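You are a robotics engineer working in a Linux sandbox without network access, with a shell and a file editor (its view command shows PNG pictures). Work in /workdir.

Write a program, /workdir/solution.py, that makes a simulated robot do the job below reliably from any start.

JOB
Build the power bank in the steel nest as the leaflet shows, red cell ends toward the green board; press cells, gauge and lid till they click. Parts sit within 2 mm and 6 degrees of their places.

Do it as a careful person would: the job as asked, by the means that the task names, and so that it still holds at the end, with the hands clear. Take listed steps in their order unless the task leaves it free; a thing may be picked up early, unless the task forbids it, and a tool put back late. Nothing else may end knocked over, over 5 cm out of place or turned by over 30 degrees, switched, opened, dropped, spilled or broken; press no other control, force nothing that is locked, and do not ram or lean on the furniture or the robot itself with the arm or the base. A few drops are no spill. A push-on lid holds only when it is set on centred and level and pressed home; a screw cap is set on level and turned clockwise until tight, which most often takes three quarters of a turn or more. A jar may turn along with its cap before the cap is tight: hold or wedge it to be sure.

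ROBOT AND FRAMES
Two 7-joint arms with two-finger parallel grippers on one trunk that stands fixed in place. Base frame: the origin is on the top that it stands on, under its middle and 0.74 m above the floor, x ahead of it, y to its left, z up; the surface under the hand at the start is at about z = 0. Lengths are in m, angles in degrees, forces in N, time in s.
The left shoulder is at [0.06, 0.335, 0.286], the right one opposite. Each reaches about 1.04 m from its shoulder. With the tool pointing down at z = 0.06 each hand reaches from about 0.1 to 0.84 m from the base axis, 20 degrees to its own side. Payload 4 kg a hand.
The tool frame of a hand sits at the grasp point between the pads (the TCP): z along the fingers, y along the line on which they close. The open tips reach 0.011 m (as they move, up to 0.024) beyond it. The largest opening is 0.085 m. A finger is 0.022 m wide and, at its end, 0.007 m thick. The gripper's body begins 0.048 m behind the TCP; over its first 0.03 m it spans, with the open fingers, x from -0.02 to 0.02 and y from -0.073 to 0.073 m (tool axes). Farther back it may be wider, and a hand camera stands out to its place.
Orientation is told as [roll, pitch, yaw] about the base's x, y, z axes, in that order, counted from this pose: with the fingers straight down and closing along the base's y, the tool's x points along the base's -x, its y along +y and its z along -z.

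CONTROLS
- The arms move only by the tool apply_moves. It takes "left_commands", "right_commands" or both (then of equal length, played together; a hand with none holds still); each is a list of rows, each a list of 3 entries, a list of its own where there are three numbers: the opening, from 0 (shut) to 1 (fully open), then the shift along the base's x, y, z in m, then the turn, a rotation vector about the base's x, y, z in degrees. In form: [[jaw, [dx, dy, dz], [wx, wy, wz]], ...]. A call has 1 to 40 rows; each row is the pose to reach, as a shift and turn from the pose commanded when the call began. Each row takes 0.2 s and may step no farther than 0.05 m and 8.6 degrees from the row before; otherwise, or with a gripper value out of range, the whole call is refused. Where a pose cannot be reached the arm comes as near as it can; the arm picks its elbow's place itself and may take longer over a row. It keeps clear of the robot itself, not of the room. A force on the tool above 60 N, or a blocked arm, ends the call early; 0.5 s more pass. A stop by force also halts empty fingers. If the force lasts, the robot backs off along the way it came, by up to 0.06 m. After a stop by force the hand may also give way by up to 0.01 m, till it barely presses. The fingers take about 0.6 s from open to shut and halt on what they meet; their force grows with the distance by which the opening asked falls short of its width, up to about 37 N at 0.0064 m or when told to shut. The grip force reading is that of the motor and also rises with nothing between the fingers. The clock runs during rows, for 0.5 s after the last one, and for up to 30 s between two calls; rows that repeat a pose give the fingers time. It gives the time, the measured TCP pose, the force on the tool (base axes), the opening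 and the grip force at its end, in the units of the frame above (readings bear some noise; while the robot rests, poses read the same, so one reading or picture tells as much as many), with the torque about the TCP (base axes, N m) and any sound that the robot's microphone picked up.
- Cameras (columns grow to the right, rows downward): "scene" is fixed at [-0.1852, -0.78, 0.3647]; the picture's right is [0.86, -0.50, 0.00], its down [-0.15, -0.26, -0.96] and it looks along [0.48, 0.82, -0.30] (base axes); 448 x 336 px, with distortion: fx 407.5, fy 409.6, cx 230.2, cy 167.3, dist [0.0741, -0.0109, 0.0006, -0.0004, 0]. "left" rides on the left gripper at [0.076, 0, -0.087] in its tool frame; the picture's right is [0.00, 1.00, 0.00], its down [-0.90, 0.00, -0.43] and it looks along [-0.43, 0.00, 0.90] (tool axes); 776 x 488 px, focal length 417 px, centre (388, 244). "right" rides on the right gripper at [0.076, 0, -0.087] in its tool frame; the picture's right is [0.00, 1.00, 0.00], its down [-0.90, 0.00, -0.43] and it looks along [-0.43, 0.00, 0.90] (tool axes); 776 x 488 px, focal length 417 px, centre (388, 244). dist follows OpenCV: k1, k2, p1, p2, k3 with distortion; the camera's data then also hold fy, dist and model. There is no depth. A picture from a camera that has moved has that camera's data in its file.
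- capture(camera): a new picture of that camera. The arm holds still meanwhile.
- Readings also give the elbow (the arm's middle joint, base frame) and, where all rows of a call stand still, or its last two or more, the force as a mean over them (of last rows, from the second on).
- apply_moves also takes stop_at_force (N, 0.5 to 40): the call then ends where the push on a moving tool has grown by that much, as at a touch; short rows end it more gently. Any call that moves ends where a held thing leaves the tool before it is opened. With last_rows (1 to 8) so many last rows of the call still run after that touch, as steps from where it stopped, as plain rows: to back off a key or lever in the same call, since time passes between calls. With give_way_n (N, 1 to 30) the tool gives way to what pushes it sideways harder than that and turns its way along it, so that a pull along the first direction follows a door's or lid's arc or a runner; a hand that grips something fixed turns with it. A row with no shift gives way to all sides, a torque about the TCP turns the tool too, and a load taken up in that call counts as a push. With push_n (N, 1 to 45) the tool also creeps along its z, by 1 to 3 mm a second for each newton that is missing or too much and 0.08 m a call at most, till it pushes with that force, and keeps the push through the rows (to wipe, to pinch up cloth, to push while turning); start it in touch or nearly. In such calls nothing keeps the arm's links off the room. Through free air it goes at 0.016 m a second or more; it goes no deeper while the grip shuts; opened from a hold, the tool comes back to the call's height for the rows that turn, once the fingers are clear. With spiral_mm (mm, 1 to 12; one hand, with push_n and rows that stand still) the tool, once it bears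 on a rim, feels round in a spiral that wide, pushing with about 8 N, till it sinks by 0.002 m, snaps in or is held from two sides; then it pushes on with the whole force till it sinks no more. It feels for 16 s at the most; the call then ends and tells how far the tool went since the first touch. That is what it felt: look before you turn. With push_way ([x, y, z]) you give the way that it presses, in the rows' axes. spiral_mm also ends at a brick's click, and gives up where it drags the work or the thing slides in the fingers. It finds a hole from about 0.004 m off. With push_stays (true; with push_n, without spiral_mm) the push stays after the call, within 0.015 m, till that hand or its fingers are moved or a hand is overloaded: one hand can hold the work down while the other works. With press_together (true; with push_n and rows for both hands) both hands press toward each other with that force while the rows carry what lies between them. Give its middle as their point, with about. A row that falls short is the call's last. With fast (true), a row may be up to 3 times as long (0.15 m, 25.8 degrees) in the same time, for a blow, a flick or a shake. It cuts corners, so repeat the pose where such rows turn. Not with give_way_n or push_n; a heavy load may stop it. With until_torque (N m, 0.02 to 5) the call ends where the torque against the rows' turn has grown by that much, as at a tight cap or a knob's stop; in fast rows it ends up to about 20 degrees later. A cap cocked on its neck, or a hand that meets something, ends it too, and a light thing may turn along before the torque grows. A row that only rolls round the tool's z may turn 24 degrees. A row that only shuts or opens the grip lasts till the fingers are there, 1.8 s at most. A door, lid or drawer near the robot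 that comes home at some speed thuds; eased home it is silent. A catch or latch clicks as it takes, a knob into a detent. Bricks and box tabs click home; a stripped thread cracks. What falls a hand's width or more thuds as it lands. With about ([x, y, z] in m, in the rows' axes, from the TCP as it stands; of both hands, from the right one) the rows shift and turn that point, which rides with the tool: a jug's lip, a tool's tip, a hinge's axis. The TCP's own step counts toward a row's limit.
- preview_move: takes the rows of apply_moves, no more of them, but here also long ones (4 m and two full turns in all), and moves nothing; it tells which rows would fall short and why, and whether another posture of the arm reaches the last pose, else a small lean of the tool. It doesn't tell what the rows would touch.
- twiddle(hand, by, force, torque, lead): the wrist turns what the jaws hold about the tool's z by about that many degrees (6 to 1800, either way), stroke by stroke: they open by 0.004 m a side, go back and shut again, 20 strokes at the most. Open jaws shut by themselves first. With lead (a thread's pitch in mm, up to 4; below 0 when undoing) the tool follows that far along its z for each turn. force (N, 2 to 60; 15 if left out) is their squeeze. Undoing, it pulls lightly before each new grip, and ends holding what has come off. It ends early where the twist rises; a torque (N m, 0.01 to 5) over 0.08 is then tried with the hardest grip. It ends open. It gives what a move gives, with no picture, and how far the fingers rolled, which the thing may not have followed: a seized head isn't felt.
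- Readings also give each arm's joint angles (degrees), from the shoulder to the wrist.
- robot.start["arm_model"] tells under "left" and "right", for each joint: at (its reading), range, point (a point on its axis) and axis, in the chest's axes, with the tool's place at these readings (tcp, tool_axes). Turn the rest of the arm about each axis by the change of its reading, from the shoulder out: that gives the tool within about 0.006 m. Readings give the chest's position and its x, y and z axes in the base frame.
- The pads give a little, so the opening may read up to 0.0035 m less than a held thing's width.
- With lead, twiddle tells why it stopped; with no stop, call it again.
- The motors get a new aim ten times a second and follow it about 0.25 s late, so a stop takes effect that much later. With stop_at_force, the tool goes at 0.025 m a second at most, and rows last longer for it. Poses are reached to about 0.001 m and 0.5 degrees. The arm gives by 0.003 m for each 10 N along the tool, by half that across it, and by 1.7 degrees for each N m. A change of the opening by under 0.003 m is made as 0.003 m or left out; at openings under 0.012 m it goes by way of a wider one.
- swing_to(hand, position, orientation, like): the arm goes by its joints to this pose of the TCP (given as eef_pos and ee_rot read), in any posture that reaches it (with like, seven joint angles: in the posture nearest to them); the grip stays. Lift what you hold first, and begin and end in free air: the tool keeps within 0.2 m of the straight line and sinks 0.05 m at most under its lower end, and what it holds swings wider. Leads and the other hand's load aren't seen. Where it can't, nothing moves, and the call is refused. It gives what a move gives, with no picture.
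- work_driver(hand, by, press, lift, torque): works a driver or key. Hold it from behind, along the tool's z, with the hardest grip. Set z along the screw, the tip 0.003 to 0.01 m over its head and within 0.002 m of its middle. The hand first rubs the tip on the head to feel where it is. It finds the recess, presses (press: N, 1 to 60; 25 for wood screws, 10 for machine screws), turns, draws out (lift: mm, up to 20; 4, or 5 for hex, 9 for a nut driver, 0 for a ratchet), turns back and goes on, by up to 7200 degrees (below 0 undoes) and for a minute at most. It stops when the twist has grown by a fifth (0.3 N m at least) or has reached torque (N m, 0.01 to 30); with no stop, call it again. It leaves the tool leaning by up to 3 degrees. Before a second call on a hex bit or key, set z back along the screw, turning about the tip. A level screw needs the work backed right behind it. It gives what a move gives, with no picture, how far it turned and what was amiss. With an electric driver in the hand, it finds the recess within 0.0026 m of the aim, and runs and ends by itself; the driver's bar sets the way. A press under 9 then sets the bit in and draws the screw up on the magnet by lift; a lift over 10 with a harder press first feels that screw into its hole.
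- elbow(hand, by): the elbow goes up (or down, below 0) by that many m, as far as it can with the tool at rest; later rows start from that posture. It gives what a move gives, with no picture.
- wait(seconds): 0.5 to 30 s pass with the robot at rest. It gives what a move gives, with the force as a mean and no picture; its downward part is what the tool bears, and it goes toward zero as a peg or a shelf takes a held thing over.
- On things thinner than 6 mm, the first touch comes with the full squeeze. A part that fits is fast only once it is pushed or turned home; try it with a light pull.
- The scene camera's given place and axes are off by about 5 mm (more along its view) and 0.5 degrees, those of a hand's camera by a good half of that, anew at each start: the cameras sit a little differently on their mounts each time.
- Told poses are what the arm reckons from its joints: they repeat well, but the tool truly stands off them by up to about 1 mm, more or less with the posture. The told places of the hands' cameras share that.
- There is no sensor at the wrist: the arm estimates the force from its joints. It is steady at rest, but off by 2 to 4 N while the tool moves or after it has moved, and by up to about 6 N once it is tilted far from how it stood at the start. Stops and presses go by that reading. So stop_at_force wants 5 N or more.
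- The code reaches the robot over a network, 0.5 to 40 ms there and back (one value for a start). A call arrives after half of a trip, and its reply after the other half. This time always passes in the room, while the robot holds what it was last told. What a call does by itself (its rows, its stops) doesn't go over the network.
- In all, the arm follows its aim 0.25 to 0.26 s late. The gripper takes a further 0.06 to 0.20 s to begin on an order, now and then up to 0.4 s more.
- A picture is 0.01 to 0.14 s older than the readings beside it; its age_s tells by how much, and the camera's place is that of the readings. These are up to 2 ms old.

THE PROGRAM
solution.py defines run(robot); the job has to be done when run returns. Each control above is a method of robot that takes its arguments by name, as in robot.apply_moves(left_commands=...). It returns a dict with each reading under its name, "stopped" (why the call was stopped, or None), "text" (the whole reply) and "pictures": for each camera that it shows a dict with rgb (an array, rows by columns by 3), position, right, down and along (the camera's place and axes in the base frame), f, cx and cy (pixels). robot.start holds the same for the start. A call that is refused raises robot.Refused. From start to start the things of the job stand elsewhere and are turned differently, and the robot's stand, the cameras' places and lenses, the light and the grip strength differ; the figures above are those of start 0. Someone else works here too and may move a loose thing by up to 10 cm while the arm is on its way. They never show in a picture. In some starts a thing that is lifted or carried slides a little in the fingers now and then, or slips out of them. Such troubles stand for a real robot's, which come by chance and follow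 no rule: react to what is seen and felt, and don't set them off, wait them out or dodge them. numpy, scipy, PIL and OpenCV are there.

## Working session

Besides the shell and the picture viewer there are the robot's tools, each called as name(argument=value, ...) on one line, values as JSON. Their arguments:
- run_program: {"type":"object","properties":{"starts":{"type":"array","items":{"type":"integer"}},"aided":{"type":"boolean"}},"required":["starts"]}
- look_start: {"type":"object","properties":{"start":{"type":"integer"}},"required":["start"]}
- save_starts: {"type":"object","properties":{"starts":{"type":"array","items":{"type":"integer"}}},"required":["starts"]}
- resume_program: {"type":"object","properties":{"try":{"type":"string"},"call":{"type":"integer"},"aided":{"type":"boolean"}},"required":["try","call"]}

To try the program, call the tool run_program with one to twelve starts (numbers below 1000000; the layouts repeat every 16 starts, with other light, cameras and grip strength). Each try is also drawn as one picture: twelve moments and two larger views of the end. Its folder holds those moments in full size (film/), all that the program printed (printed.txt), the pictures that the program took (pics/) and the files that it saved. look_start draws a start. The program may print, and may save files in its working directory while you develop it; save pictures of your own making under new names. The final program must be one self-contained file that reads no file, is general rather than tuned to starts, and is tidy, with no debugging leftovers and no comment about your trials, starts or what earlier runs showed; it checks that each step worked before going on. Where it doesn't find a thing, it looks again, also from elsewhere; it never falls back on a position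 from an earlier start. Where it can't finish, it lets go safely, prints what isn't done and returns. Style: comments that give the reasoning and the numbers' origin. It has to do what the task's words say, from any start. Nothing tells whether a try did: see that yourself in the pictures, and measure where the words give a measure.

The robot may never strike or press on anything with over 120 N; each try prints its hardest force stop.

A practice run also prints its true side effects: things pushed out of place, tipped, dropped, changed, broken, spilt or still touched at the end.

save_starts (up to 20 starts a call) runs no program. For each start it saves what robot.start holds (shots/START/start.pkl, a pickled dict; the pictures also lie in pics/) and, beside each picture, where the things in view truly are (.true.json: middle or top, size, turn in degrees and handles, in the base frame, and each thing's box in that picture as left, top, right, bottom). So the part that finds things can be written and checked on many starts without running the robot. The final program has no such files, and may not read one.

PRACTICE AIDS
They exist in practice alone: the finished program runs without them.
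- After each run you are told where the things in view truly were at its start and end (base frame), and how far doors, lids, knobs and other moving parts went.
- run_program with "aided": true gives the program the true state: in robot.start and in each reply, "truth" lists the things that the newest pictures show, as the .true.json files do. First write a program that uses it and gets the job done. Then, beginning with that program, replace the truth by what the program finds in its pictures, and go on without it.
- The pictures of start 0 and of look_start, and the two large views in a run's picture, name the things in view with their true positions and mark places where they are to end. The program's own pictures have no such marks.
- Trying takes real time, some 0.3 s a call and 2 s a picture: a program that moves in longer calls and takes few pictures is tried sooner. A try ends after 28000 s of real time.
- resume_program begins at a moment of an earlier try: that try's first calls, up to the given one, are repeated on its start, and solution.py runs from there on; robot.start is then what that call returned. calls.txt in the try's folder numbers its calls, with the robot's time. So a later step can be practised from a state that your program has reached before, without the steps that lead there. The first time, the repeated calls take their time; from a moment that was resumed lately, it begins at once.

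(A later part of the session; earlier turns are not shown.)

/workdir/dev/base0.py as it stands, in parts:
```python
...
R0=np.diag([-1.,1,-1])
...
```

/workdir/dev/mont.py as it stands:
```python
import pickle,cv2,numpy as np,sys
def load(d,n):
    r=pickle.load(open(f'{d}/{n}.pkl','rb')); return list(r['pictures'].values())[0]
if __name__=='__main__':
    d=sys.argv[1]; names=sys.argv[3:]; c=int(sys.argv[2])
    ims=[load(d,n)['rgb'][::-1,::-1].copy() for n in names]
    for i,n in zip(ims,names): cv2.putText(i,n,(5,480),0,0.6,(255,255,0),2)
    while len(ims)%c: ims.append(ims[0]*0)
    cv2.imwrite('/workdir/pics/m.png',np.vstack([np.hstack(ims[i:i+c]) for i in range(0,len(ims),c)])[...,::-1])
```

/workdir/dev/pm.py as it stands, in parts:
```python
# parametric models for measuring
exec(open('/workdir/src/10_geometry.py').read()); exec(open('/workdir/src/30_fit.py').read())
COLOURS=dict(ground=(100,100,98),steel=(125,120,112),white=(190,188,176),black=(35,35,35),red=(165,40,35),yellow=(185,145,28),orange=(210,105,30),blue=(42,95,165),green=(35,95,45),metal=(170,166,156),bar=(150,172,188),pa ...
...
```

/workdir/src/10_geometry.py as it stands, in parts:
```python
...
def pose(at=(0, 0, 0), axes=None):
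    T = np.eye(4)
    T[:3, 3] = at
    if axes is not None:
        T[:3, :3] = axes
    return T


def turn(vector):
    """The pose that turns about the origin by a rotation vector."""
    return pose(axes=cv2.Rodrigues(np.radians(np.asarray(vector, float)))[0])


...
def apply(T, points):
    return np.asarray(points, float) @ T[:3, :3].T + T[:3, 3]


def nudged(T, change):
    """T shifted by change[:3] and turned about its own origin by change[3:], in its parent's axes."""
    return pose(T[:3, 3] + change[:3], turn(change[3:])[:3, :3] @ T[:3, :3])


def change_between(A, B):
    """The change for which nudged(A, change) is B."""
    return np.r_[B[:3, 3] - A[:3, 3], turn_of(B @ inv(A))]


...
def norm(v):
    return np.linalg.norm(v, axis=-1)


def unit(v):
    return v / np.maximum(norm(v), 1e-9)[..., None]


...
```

run_program(starts=[2], aided=true)

```text
start 2: the program ran to its end; ended at 121 s after 67 calls; force stops 0; side effects: none; picture: runs/008_start2/film.png
truly, at the start (base frame, m): power bank shell middle [0.411, -0.064, 0.016], turned -90.0 degrees; black contact plate middle [0.413, -0.198, 0.017], turned 96.0 degrees; yellow contact plate middle [0.392, 0.076, 0.017], turned -42.0 degrees; red contact plate middle [0.208, -0.239, 0.017], turned -175.0 degrees; charger board middle [0.258, -0.229, 0.02], turned 0.0 degrees; push button middle [0.249, -0.292, 0.014], turned 81.0 degrees; round cell middle [0.437, 0.136, 0.017], turned 25.0 degrees; round cell middle [0.349, 0.131, 0.017], turned 90.0 degrees; round cell middle [0.289, 0.131, 0.017], turned 90.0 degrees; round cell middle [0.129, 0.133, 0.009], turned -58.0 degrees; charge gauge middle [0.288, -0.299, 0.02], turned -90.0 degrees; power bank lid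 middle [0.208, -0.064, 0.014], turned -90.0 degrees; power bank leaflet middle [0.58, -0.064, 0.133], turned -90.0 degrees; assembly nest middle [0.305, -0.064, 0.015], turned -90.0 degrees; battery job board middle [0.313, -0.064, 0.008], turned -90.0 degrees
truly, at the end (base frame, m): power bank shell middle [0.411, -0.064, 0.016], turned -90.0 degrees; black contact plate middle [0.413, -0.198, 0.017], turned 96.0 degrees; yellow contact plate middle [0.392, 0.076, 0.017], turned -42.0 degrees; red contact plate middle [0.208, -0.239, 0.017], turned -175.0 degrees; charger board middle [0.258, -0.229, 0.02], turned 0.0 degrees; push button middle [0.249, -0.292, 0.014], turned 81.0 degrees; round cell middle [0.437, 0.136, 0.017], turned 25.0 degrees; round cell middle [0.349, 0.131, 0.017], turned 90.0 degrees; round cell middle [0.289, 0.131, 0.017], turned 90.0 degrees; round cell middle [0.129, 0.133, 0.009], turned -58.0 degrees; charge gauge middle [0.288, -0.299, 0.02], turned -90.0 degrees; power bank lid middle [0.208, -0.064, 0.014], turned -90.0 degrees; assembly nest middle [0.305, -0.064, 0.015], turned -90.0 degrees; battery job board middle [0.313, -0.064, 0.008], turned -90.0 degrees; power bank leaflet middle [0.58, -0.064, 0.133], turned -90.0 degrees
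plain [-0.17  0.03  0.21  0.11 -0.03  0.14] [0.19 0.23 0.37 0.14 0.07 0.21]
down [-0.29 -0.16  0.06 -0.06 -0.14  0.1 ] [0.21 0.26 0.14 0.1  0.13 0.12]
slow [-0.24  0.03  0.16  0.09 -0.16  0.28] [0.29 0.27 0.25 0.08 0.17 0.15]
[-0.1 -0.5 -0.2  0.1 -0.4  0.1] [ 0.2  0.2  0.3 -0.5 -0.3  0.6  0.1]
[-0.3 -0.5 -0.2  0.1 -0.4  0.1] [ 0.2  0.2  0.3 -0.5 -0.3  0.6  0.1]
[-0.5 -0.5 -0.2  0.1 -0.4  0.1] [ 0.2  0.2  0.3 -0.5 -0.3  0.6  0.1]
[-0.7 -0.5 -0.2  0.1 -0.4  0.1] [ 0.2  0.2  0.3 -0.5 -0.3  0.6  0.1]
[-0.1 -0.4 -0.2  0.1 -0.4  0.1] [ 0.2  0.3  0.3 -0.6 -0.3  0.7  0.2]
[-0.3 -0.4  0.   0.1 -0.4  0.1] [ 0.2  0.3  0.3 -0.6 -0.3  0.7  0.2]
[-0.5 -0.4 -0.1  0.1 -0.4  0.1] [ 0.2  0.3  0.3 -0.6 -0.3  0.7  0.2]
[-0.7 -0.4 -0.1  0.1 -0.4  0.1] [ 0.2  0.3  0.3 -0.6 -0.3  0.7  0.2]
[-0.9 -0.4 -0.1  0.1 -0.4  0.1] [ 0.2  0.3  0.3 -0.6 -0.3  0.7  0.2]
[ 0.  -0.7 -0.4  0.1 -0.4  0.1] [ 0.1  0.4  0.3 -0.8 -0.3  0.8  0.3]
[-0.2 -0.7 -0.3  0.1 -0.4  0.1] [ 0.1  0.4  0.3 -0.8 -0.3  0.8  0.3]
[-0.4 -0.7 -0.3  0.1 -0.4  0.1] [ 0.1  0.4  0.3 -0.8 -0.3  0.8  0.3]
```

```bash
cd /workdir; R=$(ls -d runs/* | tail -1); python3 -c "
import pickle
for l in pickle.load(open('$R/log.pk','rb'))[1:]: print(l[0][0],l[1],l[2],l[5],l[6], '' if max(abs(a-b) for a,b in zip(l[1],l[3]))<.003 else ('SHORT',l[3]))
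"; python3 dev/mont.py $R 2 wallL wallR
```

```text
l [0.4, 0.2, 0.33] [0, 0, 45] [1.5, 8.6, -22.1, 93.6, 3.1, 78.2, 110.5] [0.121, 0.334, 0.7022] 
l [0.36, 0.25, 0.33] [0, 0, 90] [-1.2, 1.0, -16.1, 101.4, 0.2, 77.7, 75.2] [0.066, 0.336, 0.7069] 
l [0.36, 0.25, 0.33] [0, -20, 90] [11.2, 8.4, -23.3, 97.4, 19.4, 87.2, 52.2] [0.1189, 0.3241, 0.7018] 
l [0.36, 0.25, 0.33] [0, 0, 90] [-1.5, 0.5, -16.5, 101.7, 0.3, 77.3, 75.3] [0.062, 0.336, 0.7071] 
r [0.4, -0.3, 0.33] [0, 0, -45] [-55.9, 17.4, -78.1, 96.1, 17.2, 80.2, 110.6] [0.1181, -0.435, 0.6888] 
r [0.36, -0.35, 0.33] [0, 0, -90] [-73.5, 2.3, -70.2, 101.7, 1.9, 77.8, 92.5] [0.054, -0.343, 0.7072] 
r [0.36, -0.35, 0.33] [0, -20, -90] [-48.9, 8.3, -71.9, 102.8, 26.4, 84.0, 61.7] [0.089, -0.3781, 0.7031] 
r [0.36, -0.42, 0.33] [0, 0, -90] [-86.4, 6.8, -75.1, 100.3, 6.5, 77.5, 100.4] [0.0531, -0.3741, 0.7041] 
l [0.3, 0.1, 0.2] [0, 0, 90] [20.0, 13.5, -28.5, 114.8, 7.9, 53.8, 37.3] [0.152, 0.303, 0.696] 
l [0.3, -0.06, 0.1] [0, 0, 90] [42.6, 36.8, -23.3, 100.5, 19.0, 46.8, 15.2] [0.248, 0.1649, 0.624] 
l [0.3, -0.06, 0.1] [0, 0, 135] [50.9, 35.0, -10.9, 100.8, 8.7, 44.9, -21.3] [0.2161, 0.147, 0.6311] 
l [0.3, -0.06, 0.1] [0, 0, 180] [59.4, 34.3, 1.6, 101.1, -1.0, 44.5, -57.2] [0.186, 0.1281, 0.6329] 
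l [0.3, -0.06, 0.1] [0, 0, 225] [67.6, 34.4, 13.8, 101.6, -11.1, 45.1, -93.2] [0.156, 0.111, 0.6319] 
l [0.3, -0.06, 0.1] [0, 0, 270] [75.6, 35.9, 26.2, 102.1, -20.9, 46.7, -129.3] [0.1281, 0.0901, 0.625] 
l [0.3, -0.06, 0.1] [0, 0, 180] [59.7, 34.4, 1.8, 100.9, -0.8, 44.8, -57.7] [0.1841, 0.127, 0.6329] 
l [0.3, -0.06, 0.1] [0, 0, 90] [42.9, 36.9, -23.2, 100.2, 18.9, 47.0, 14.9] [0.2469, 0.1642, 0.6239] 
l [0.3, -0.06, 0.1] [0, 0, 0] [29.3, 44.1, -46.8, 99.6, 38.5, 54.0, 88.1] [0.316, 0.195, 0.5909] 
l [0.3, -0.06, 0.1] [0, 0, -45] [24.5, 48.7, -57.2, 100.0, 47.8, 59.0, 125.5] [0.3481, 0.208, 0.5671] 
l [0.3, -0.06, 0.1] [0, 0, 45] [35.9, 39.7, -34.8, 100.0, 28.7, 49.4, 51.0] [0.2787, 0.1791, 0.6121] 
l [0.26, -0.23, 0.08] [0, 0, 90] [60.2, 52.7, -20.7, 70.0, 18.7, 60.4, 7.5] [0.2309, 0.043, 0.542] 
l [0.18, -0.27, 0.08] [0, 0, 90] [69.8, 54.8, -19.7, 65.0, 18.5, 63.1, 0.0] [0.184, 0.011, 0.5301] 
l [0.26, -0.23, 0.08] [0, 0, 90] [60.1, 52.5, -20.6, 70.3, 18.5, 60.1, 7.8] [0.2311, 0.0449, 0.5442] 
l [0.3, -0.1, 0.1] [0, 45, 90] [13.7, 43.7, -38.3, 129.5, 31.0, -18.0, 21.1] [0.341, 0.268, 0.5929] 
l [0.3, -0.1, 0.1] [0, 0, 90] [45.5, 40.7, -24.5, 93.1, 20.3, 50.7, 12.3] [0.2549, 0.14, 0.607] 
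l [0.3, -0.1, 0.1] [0, -45, 90] [65.9, 71.0, -13.1, 39.9, 25.1, 113.5, 15.5] [0.2271, -0.0309, 0.4241] 
l [0.3, -0.1, 0.1] [0, 0, 90] [46.0, 40.5, -23.9, 92.9, 20.1, 51.0, 12.7] [0.2531, 0.139, 0.6071] 
l [0.42, 0.13, 0.1] [0, 0, 90] [10.5, 32.9, -26.0, 109.5, 20.5, 42.1, 41.8] [0.283, 0.295, 0.641] 
l [0.3, -0.06, 0.1] [0, 0, 90] [42.2, 37.1, -24.3, 100.4, 19.8, 46.7, 14.2] [0.251, 0.165, 0.623] 
```

```bash
cd /workdir; cat > dev/iktest.py <<'EOF'
exec(open('/workdir/src/10_geometry.py').read())
import pickle
L=pickle.load(open('/workdir/runs/008_start2/log.pk','rb')); AM=L[0]; R0=np.diag([-1.,1,-1])
def fk(a,q):
    m=AM[a]; T=pose((0.2,0.2,286.1)); P=[];A=[]
    for p,ax,q0,qq in zip(np.array(m['point'])*1e3,np.array(m['axis']),m['at'],q):
        P.append(apply(T,p)); A.append(T[:3,:3]@ax); T=T@pose(p)@turn(unit(ax)*(qq-q0))@pose(-p)
    return T@pose(np.array(m['tcp'])*1e3,np.array(m['tool_axes']).T),np.array(P),np.array(A)
def ik(a,q,G,W):
    for _ in range(3):
        T,P,A=fk(a,q); e=change_between(T,G); J=np.vstack([np.cross(A,T[:3,3]-P).T*np.pi/180,A.T])
        q=q+W*(J.T@np.linalg.solve((J*W)@J.T+1e-3*np.eye(6),e))
    return q
for W in (np.ones(7),):
  for a in ('left','right'):
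    q=np.array(AM[a]['at']); qp=q.copy()
    for l in L[1:]:
        if l[0]!=a: continue
        G=pose(np.array(l[3])*1e3,Rotation.from_euler('xyz',l[4],degrees=True).as_matrix()@R0)
        out=[]
        for qq in (q,qp):
            T=fk(a,qq)[0]; c=change_between(T,G)
            for s in np.linspace(.1,1,10): qq=ik(a,qq,nudged(T,c*s),W)
            out.append(qq)
        q=out[0]; qp=np.array(l[5]); print(a[0],np.abs(out[1]-qp).max().round(1),np.abs(q-qp).max().round(1),norm(fk(a,qp)[0][:3,3]-G[:3,3]).round(1),end=' | ')
EOF
python3 dev/iktest.py; python3 -c "
import cv2; i=cv2.imread('pics/m.png'); cv2.imwrite('pics/m.png',cv2.resize(i,None,fx=.7,fy=.7))"
```

```text
l 0.2 0.2 0.7 | l 0.2 0.1 0.6 | l 0.2 0.2 0.6 | l 0.2 0.1 1.0 | l 0.4 0.4 0.8 | l 0.2 0.4 0.8 | l 0.1 0.5 1.0 | l 0.1 0.5 1.1 | l 0.1 0.4 0.6 | l 0.1 0.5 0.9 | l 0.1 0.4 0.3 | l 0.2 0.5 0.6 | l 0.2 0.5 0.6 | l 0.2 0.6 0.8 | l 0.3 1.1 0.6 | l 0.1 1.1 0.9 | l 0.2 1.3 0.4 | l 0.1 1.3 0.3 | l 3.8 1.7 0.5 | l 4.7 3.2 0.2 | l 0.3 3.0 1.1 | l 0.2 3.6 1.0 | l 0.2 3.9 0.8 | l 0.1 3.8 0.5 | r 0.6 0.6 0.9 | r 1.4 2.4 0.4 | r 0.6 1.4 0.7 | r 10.2 5.9 0.9 | 
```

View /workdir/pics/m.png

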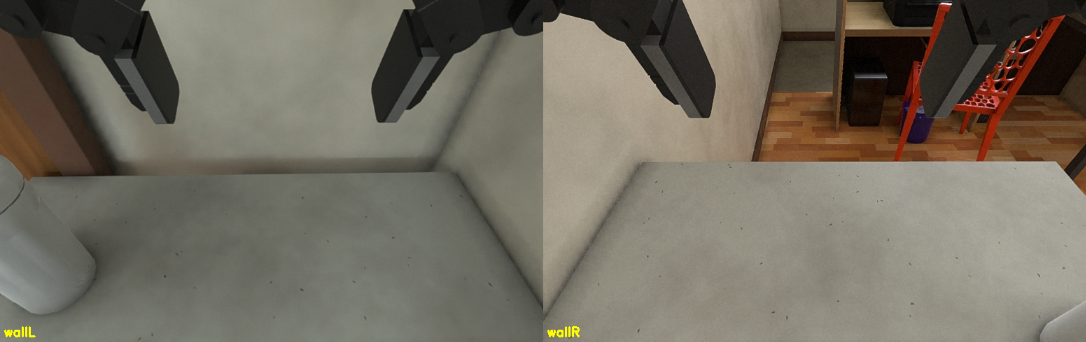

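```bash
cd /workdir; ls -la . src dev runs shots | head -120; cat src/10_geometry.py
```

```text
.:
total 36
drwxr-xr-x  8 agent agent 4096 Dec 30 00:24 .
drwxr-xr-x 22 root  root  4096 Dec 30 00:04 ..
drwxr-xr-x  2 agent agent 4096 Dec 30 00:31 dev
drwxr-xr-x  2 agent agent 4096 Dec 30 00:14 pics
drwxr-xr-x  9 agent agent 4096 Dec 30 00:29 runs
drwxr-xr-x 18 agent agent 4096 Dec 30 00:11 shots
-rw-r--r--  1 agent agent 3916 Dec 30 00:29 solution.py
drwxr-xr-x  2 agent agent 4096 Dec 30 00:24 src
drwxr-xr-x  3 agent agent 4096 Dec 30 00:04 start0

dev:
total 44464
drwxr-xr-x 2 agent agent     4096 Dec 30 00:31 .
drwxr-xr-x 8 agent agent     4096 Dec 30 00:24 ..
-rw-r--r-- 1 agent agent 45472785 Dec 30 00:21 ba.pkl
-rw-r--r-- 1 agent agent     3590 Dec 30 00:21 ba.py
-rw-r--r-- 1 agent agent     1640 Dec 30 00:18 base0.py
-rw-r--r-- 1 agent agent      714 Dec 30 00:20 crop.py
-rw-r--r-- 1 agent agent     3122 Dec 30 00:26 fingers.py
-rw-r--r-- 1 agent agent     1293 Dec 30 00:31 iktest.py
-rw-r--r-- 1 agent agent     4186 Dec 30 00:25 measure.py
-rw-r--r-- 1 agent agent     1042 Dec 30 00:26 measure2.py
-rw-r--r-- 1 agent agent      509 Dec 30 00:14 mont.py
-rw-r--r-- 1 agent agent      933 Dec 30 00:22 ortho.py
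-rw-r--r-- 1 agent agent     7431 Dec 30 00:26 pm.py

runs:
total 36
drwxr-xr-x 9 agent agent 4096 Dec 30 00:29 .
drwxr-xr-x 8 agent agent 4096 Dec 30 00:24 ..
drwxr-xr-x 3 agent agent 4096 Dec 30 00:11 002_start1
drwxr-xr-x 4 agent agent 4096 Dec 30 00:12 003_start2
drwxr-xr-x 4 agent agent 4096 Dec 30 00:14 004_start2
drwxr-xr-x 4 agent agent 4096 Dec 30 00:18 005_start2
drwxr-xr-x 4 agent agent 4096 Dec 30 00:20 006_start2
drwxr-xr-x 4 agent agent 4096 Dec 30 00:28 007_start2
drwxr-xr-x 4 agent agent 4096 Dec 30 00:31 008_start2

shots:
total 72
drwxr-xr-x 18 agent agent 4096 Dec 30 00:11 .
drwxr-xr-x  8 agent agent 4096 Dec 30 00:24 ..
drwxr-xr-x  3 agent agent 4096 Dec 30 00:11 0
drwxr-xr-x  3 agent agent 4096 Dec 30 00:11 1
drwxr-xr-x  3 agent agent 4096 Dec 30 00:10 10
drwxr-xr-x  3 agent agent 4096 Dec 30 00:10 11
drwxr-xr-x  3 agent agent 4096 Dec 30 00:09 12
drwxr-xr-x  3 agent agent 4096 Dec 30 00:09 13
drwxr-xr-x  3 agent agent 4096 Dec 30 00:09 14
drwxr-xr-x  3 agent agent 4096 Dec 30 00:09 15
drwxr-xr-x  3 agent agent 4096 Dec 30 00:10 2
drwxr-xr-x  3 agent agent 4096 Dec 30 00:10 3
drwxr-xr-x  3 agent agent 4096 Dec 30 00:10 4
drwxr-xr-x  3 agent agent 4096 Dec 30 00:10 5
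drwxr-xr-x  3 agent agent 4096 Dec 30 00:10 6
drwxr-xr-x  3 agent agent 4096 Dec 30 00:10 7
drwxr-xr-x  3 agent agent 4096 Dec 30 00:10 8
drwxr-xr-x  3 agent agent 4096 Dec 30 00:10 9

src:
total 28
drwxr-xr-x 2 agent agent 4096 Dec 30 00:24 .
drwxr-xr-x 8 agent agent 4096 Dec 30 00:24 ..
-rw-r--r-- 1 agent agent 6693 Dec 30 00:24 10_geometry.py
-rw-r--r-- 1 agent agent 9454 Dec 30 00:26 30_fit.py
import itertools

import cv2
import numpy as np
from scipy.ndimage import gaussian_filter1d, maximum_filter1d
from scipy.spatial import ConvexHull
from scipy.spatial.transform import Rotation

# ------------------------------------------------------------------ geometry
# Lengths are in mm and angles in degrees; a pose is a 4 x 4 matrix.

X, Y, Z = np.eye(3)


def pose(at=(0, 0, 0), axes=None):
    T = np.eye(4)
    T[:3, 3] = at
    if axes is not None:
        T[:3, :3] = axes
    return T


def turn(vector):
    """The pose that turns about the origin by a rotation vector."""
    return pose(axes=cv2.Rodrigues(np.radians(np.asarray(vector, float)))[0])


def turn_of(T):
    return Rotation.from_matrix(T[:3, :3]).as_rotvec(degrees=True)


def inv(T):
    return pose(-T[:3, :3].T @ T[:3, 3], T[:3, :3].T)


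def apply(T, points):
    return np.asarray(points, float) @ T[:3, :3].T + T[:3, 3]


def nudged(T, change):
    """T shifted by change[:3] and turned about its own origin by change[3:], in its parent's axes."""
    return pose(T[:3, 3] + change[:3], turn(change[3:])[:3, :3] @ T[:3, :3])


def change_between(A, B):
    """The change for which nudged(A, change) is B."""
    return np.r_[B[:3, 3] - A[:3, 3], turn_of(B @ inv(A))]


def shifted(T, by):
    return pose(by) @ T


def norm(v):
    return np.linalg.norm(v, axis=-1)


def unit(v):
    return v / np.maximum(norm(v), 1e-9)[..., None]


def heading(v):
    return np.degrees(np.arctan2(v[1], v[0]))


def angle_between(a, b):
    return np.degrees(np.arccos(np.clip(unit(a) @ unit(b), -1, 1)))


def rounded(half_x, half_y, radius=0.0, at=(0, 0), pieces=4):
    """The outline of a rectangle with round corners; a circle where all three sizes agree."""
    points = []
    for k, (sx, sy) in enumerate([(1, 1), (-1, 1), (-1, -1), (1, -1)]):
        for a in np.radians(90 * k + np.linspace(0, 90, pieces + 1 if radius else 1)):
            points.append([at[0] + sx * (half_x - radius) + radius * np.cos(a),
                           at[1] + sy * (half_y - radius) + radius * np.sin(a)])
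    return np.array(points)


def circle(radius, at=(0, 0), corners=24):
    a = np.arange(corners) * 2 * np.pi / corners
    return np.c_[np.cos(a), np.sin(a)] * radius + at


def loft(*layers):
    """The corners of a convex solid from its (outline, height) layers."""
    return np.vstack([np.c_[outline, np.full(len(outline), z)] for outline, z in layers])


def prism(outline, low, high):
    return loft((outline, low), (outline, high))


def box(xs, ys, zs):
    return np.array(list(itertools.product(xs, ys, zs)), float)


def wall(outer, inner, low, high):
    """A ring between two outlines, cut into convex pieces."""
    return [prism(np.array([outer[k - 1], outer[k], inner[k], inner[k - 1]]), low, high)
            for k in range(len(outer))]


class Model:
    """A thing as a union of coloured convex solids, with sample points along their edges."""

    def __init__(self, solids, step=1.0):
        """solids: (corners, colour name) or (corners, colour name, False) if its edges aren't to be matched."""
        self.solids = [np.asarray(s[0], float) for s in solids]
        self.colours = np.array([COLOURS[s[1]] for s in solids], float)
        planes, self.first, samples = [], [], []
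        for index, (corners, solid) in enumerate(zip(self.solids, solids)):
            hull = ConvexHull(corners)
            self.first.append(sum(len(p) for p in planes))
            planes.append(hull.equations[np.unique(hull.equations.round(4) + 0.0, axis=0, return_index=True)[1]])
            if len(solid) == 2:
                samples += self._samples(index, corners, hull, step)
        self.planes = np.vstack(planes).astype(np.float32)
        self.owner = np.repeat(np.arange(len(solids)), [len(p) for p in planes])
        everything = np.vstack(self.solids)
        self.corners = everything[ConvexHull(everything).vertices]
        self.low, self.high = everything.min(0), everything.max(0)
        if samples:
            columns = [np.array(c) for c in zip(*samples)]
            # The two rims of a paint-thin solid coincide: one of them is enough.
            keep = np.unique((columns[0] * 4 + 0.37).round(), axis=0, return_index=True)[1]
            self.points, self.tangents, self.faces, self.spans, self.source = [c[keep] for c in columns]

    @staticmethod
    def _samples(index, corners, hull, step):
        found = []
        for f, neighbours in enumerate(hull.neighbors):
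            for k, g in enumerate(neighbours):
                faces = hull.equations[[f, g], :3]
                i, j = np.delete(hull.simplices[f], k)
                length = norm(corners[j] - corners[i])
                if g > f and faces[0] @ faces[1] < 0.9999 and length > 0.4:
                    count = max(1, round(length / step))
                    for s in (np.arange(count) + 0.5) / count:
                        found.append((corners[i] * (1 - s) + corners[j] * s, (corners[j] - corners[i]) / length,
                                      faces, length / count, (index, i, j, s)))
        return found

    def cast(self, origin, rays):
        """Where rays from one point first meet the thing: the distance in ray lengths and the face."""
        depth, face = np.full(len(rays), np.inf), np.zeros(len(rays), int)
        with np.errstate(divide="ignore", invalid="ignore"):
            a, b = (self.low - 0.1 - origin) / rays, (self.high + 0.1 - origin) / rays
            near = np.flatnonzero(np.minimum(a, b).max(1) < np.maximum(a, b).min(1))
            slope = rays[near].astype(np.float32) @ self.planes[:, :3].T
            t = -(self.planes[:, :3] @ origin + self.planes[:, 3]).astype(np.float32) / slope
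        if len(near):
            enter = np.where(slope < 0, t, -np.inf)
            inside = np.maximum.reduceat(enter, self.first, axis=1)
            outside = np.minimum.reduceat(np.where(slope < 0, np.inf, t), self.first, axis=1)
            inside[~(inside < outside) | (outside < 0)] = np.inf
            solid = inside.argmin(1)
            depth[near] = inside.min(1)
            face[near] = ((enter == inside.min(1)[:, None]) & (self.owner == solid[:, None])).argmax(1)
        return depth, face

    def depth_inside(self, points):
        """How deep each point lies in the thing; below 0, at least that far outside."""
        result = -np.maximum(self.low - points, points - self.high).max(1)
        near = np.flatnonzero(result > -12)
        if len(near):
            height = points[near].astype(np.float32) @ self.planes[:, :3].T + self.planes[:, 3]
            result[near] = -np.maximum.reduceat(height, self.first, axis=1).min(1)
        return result
```

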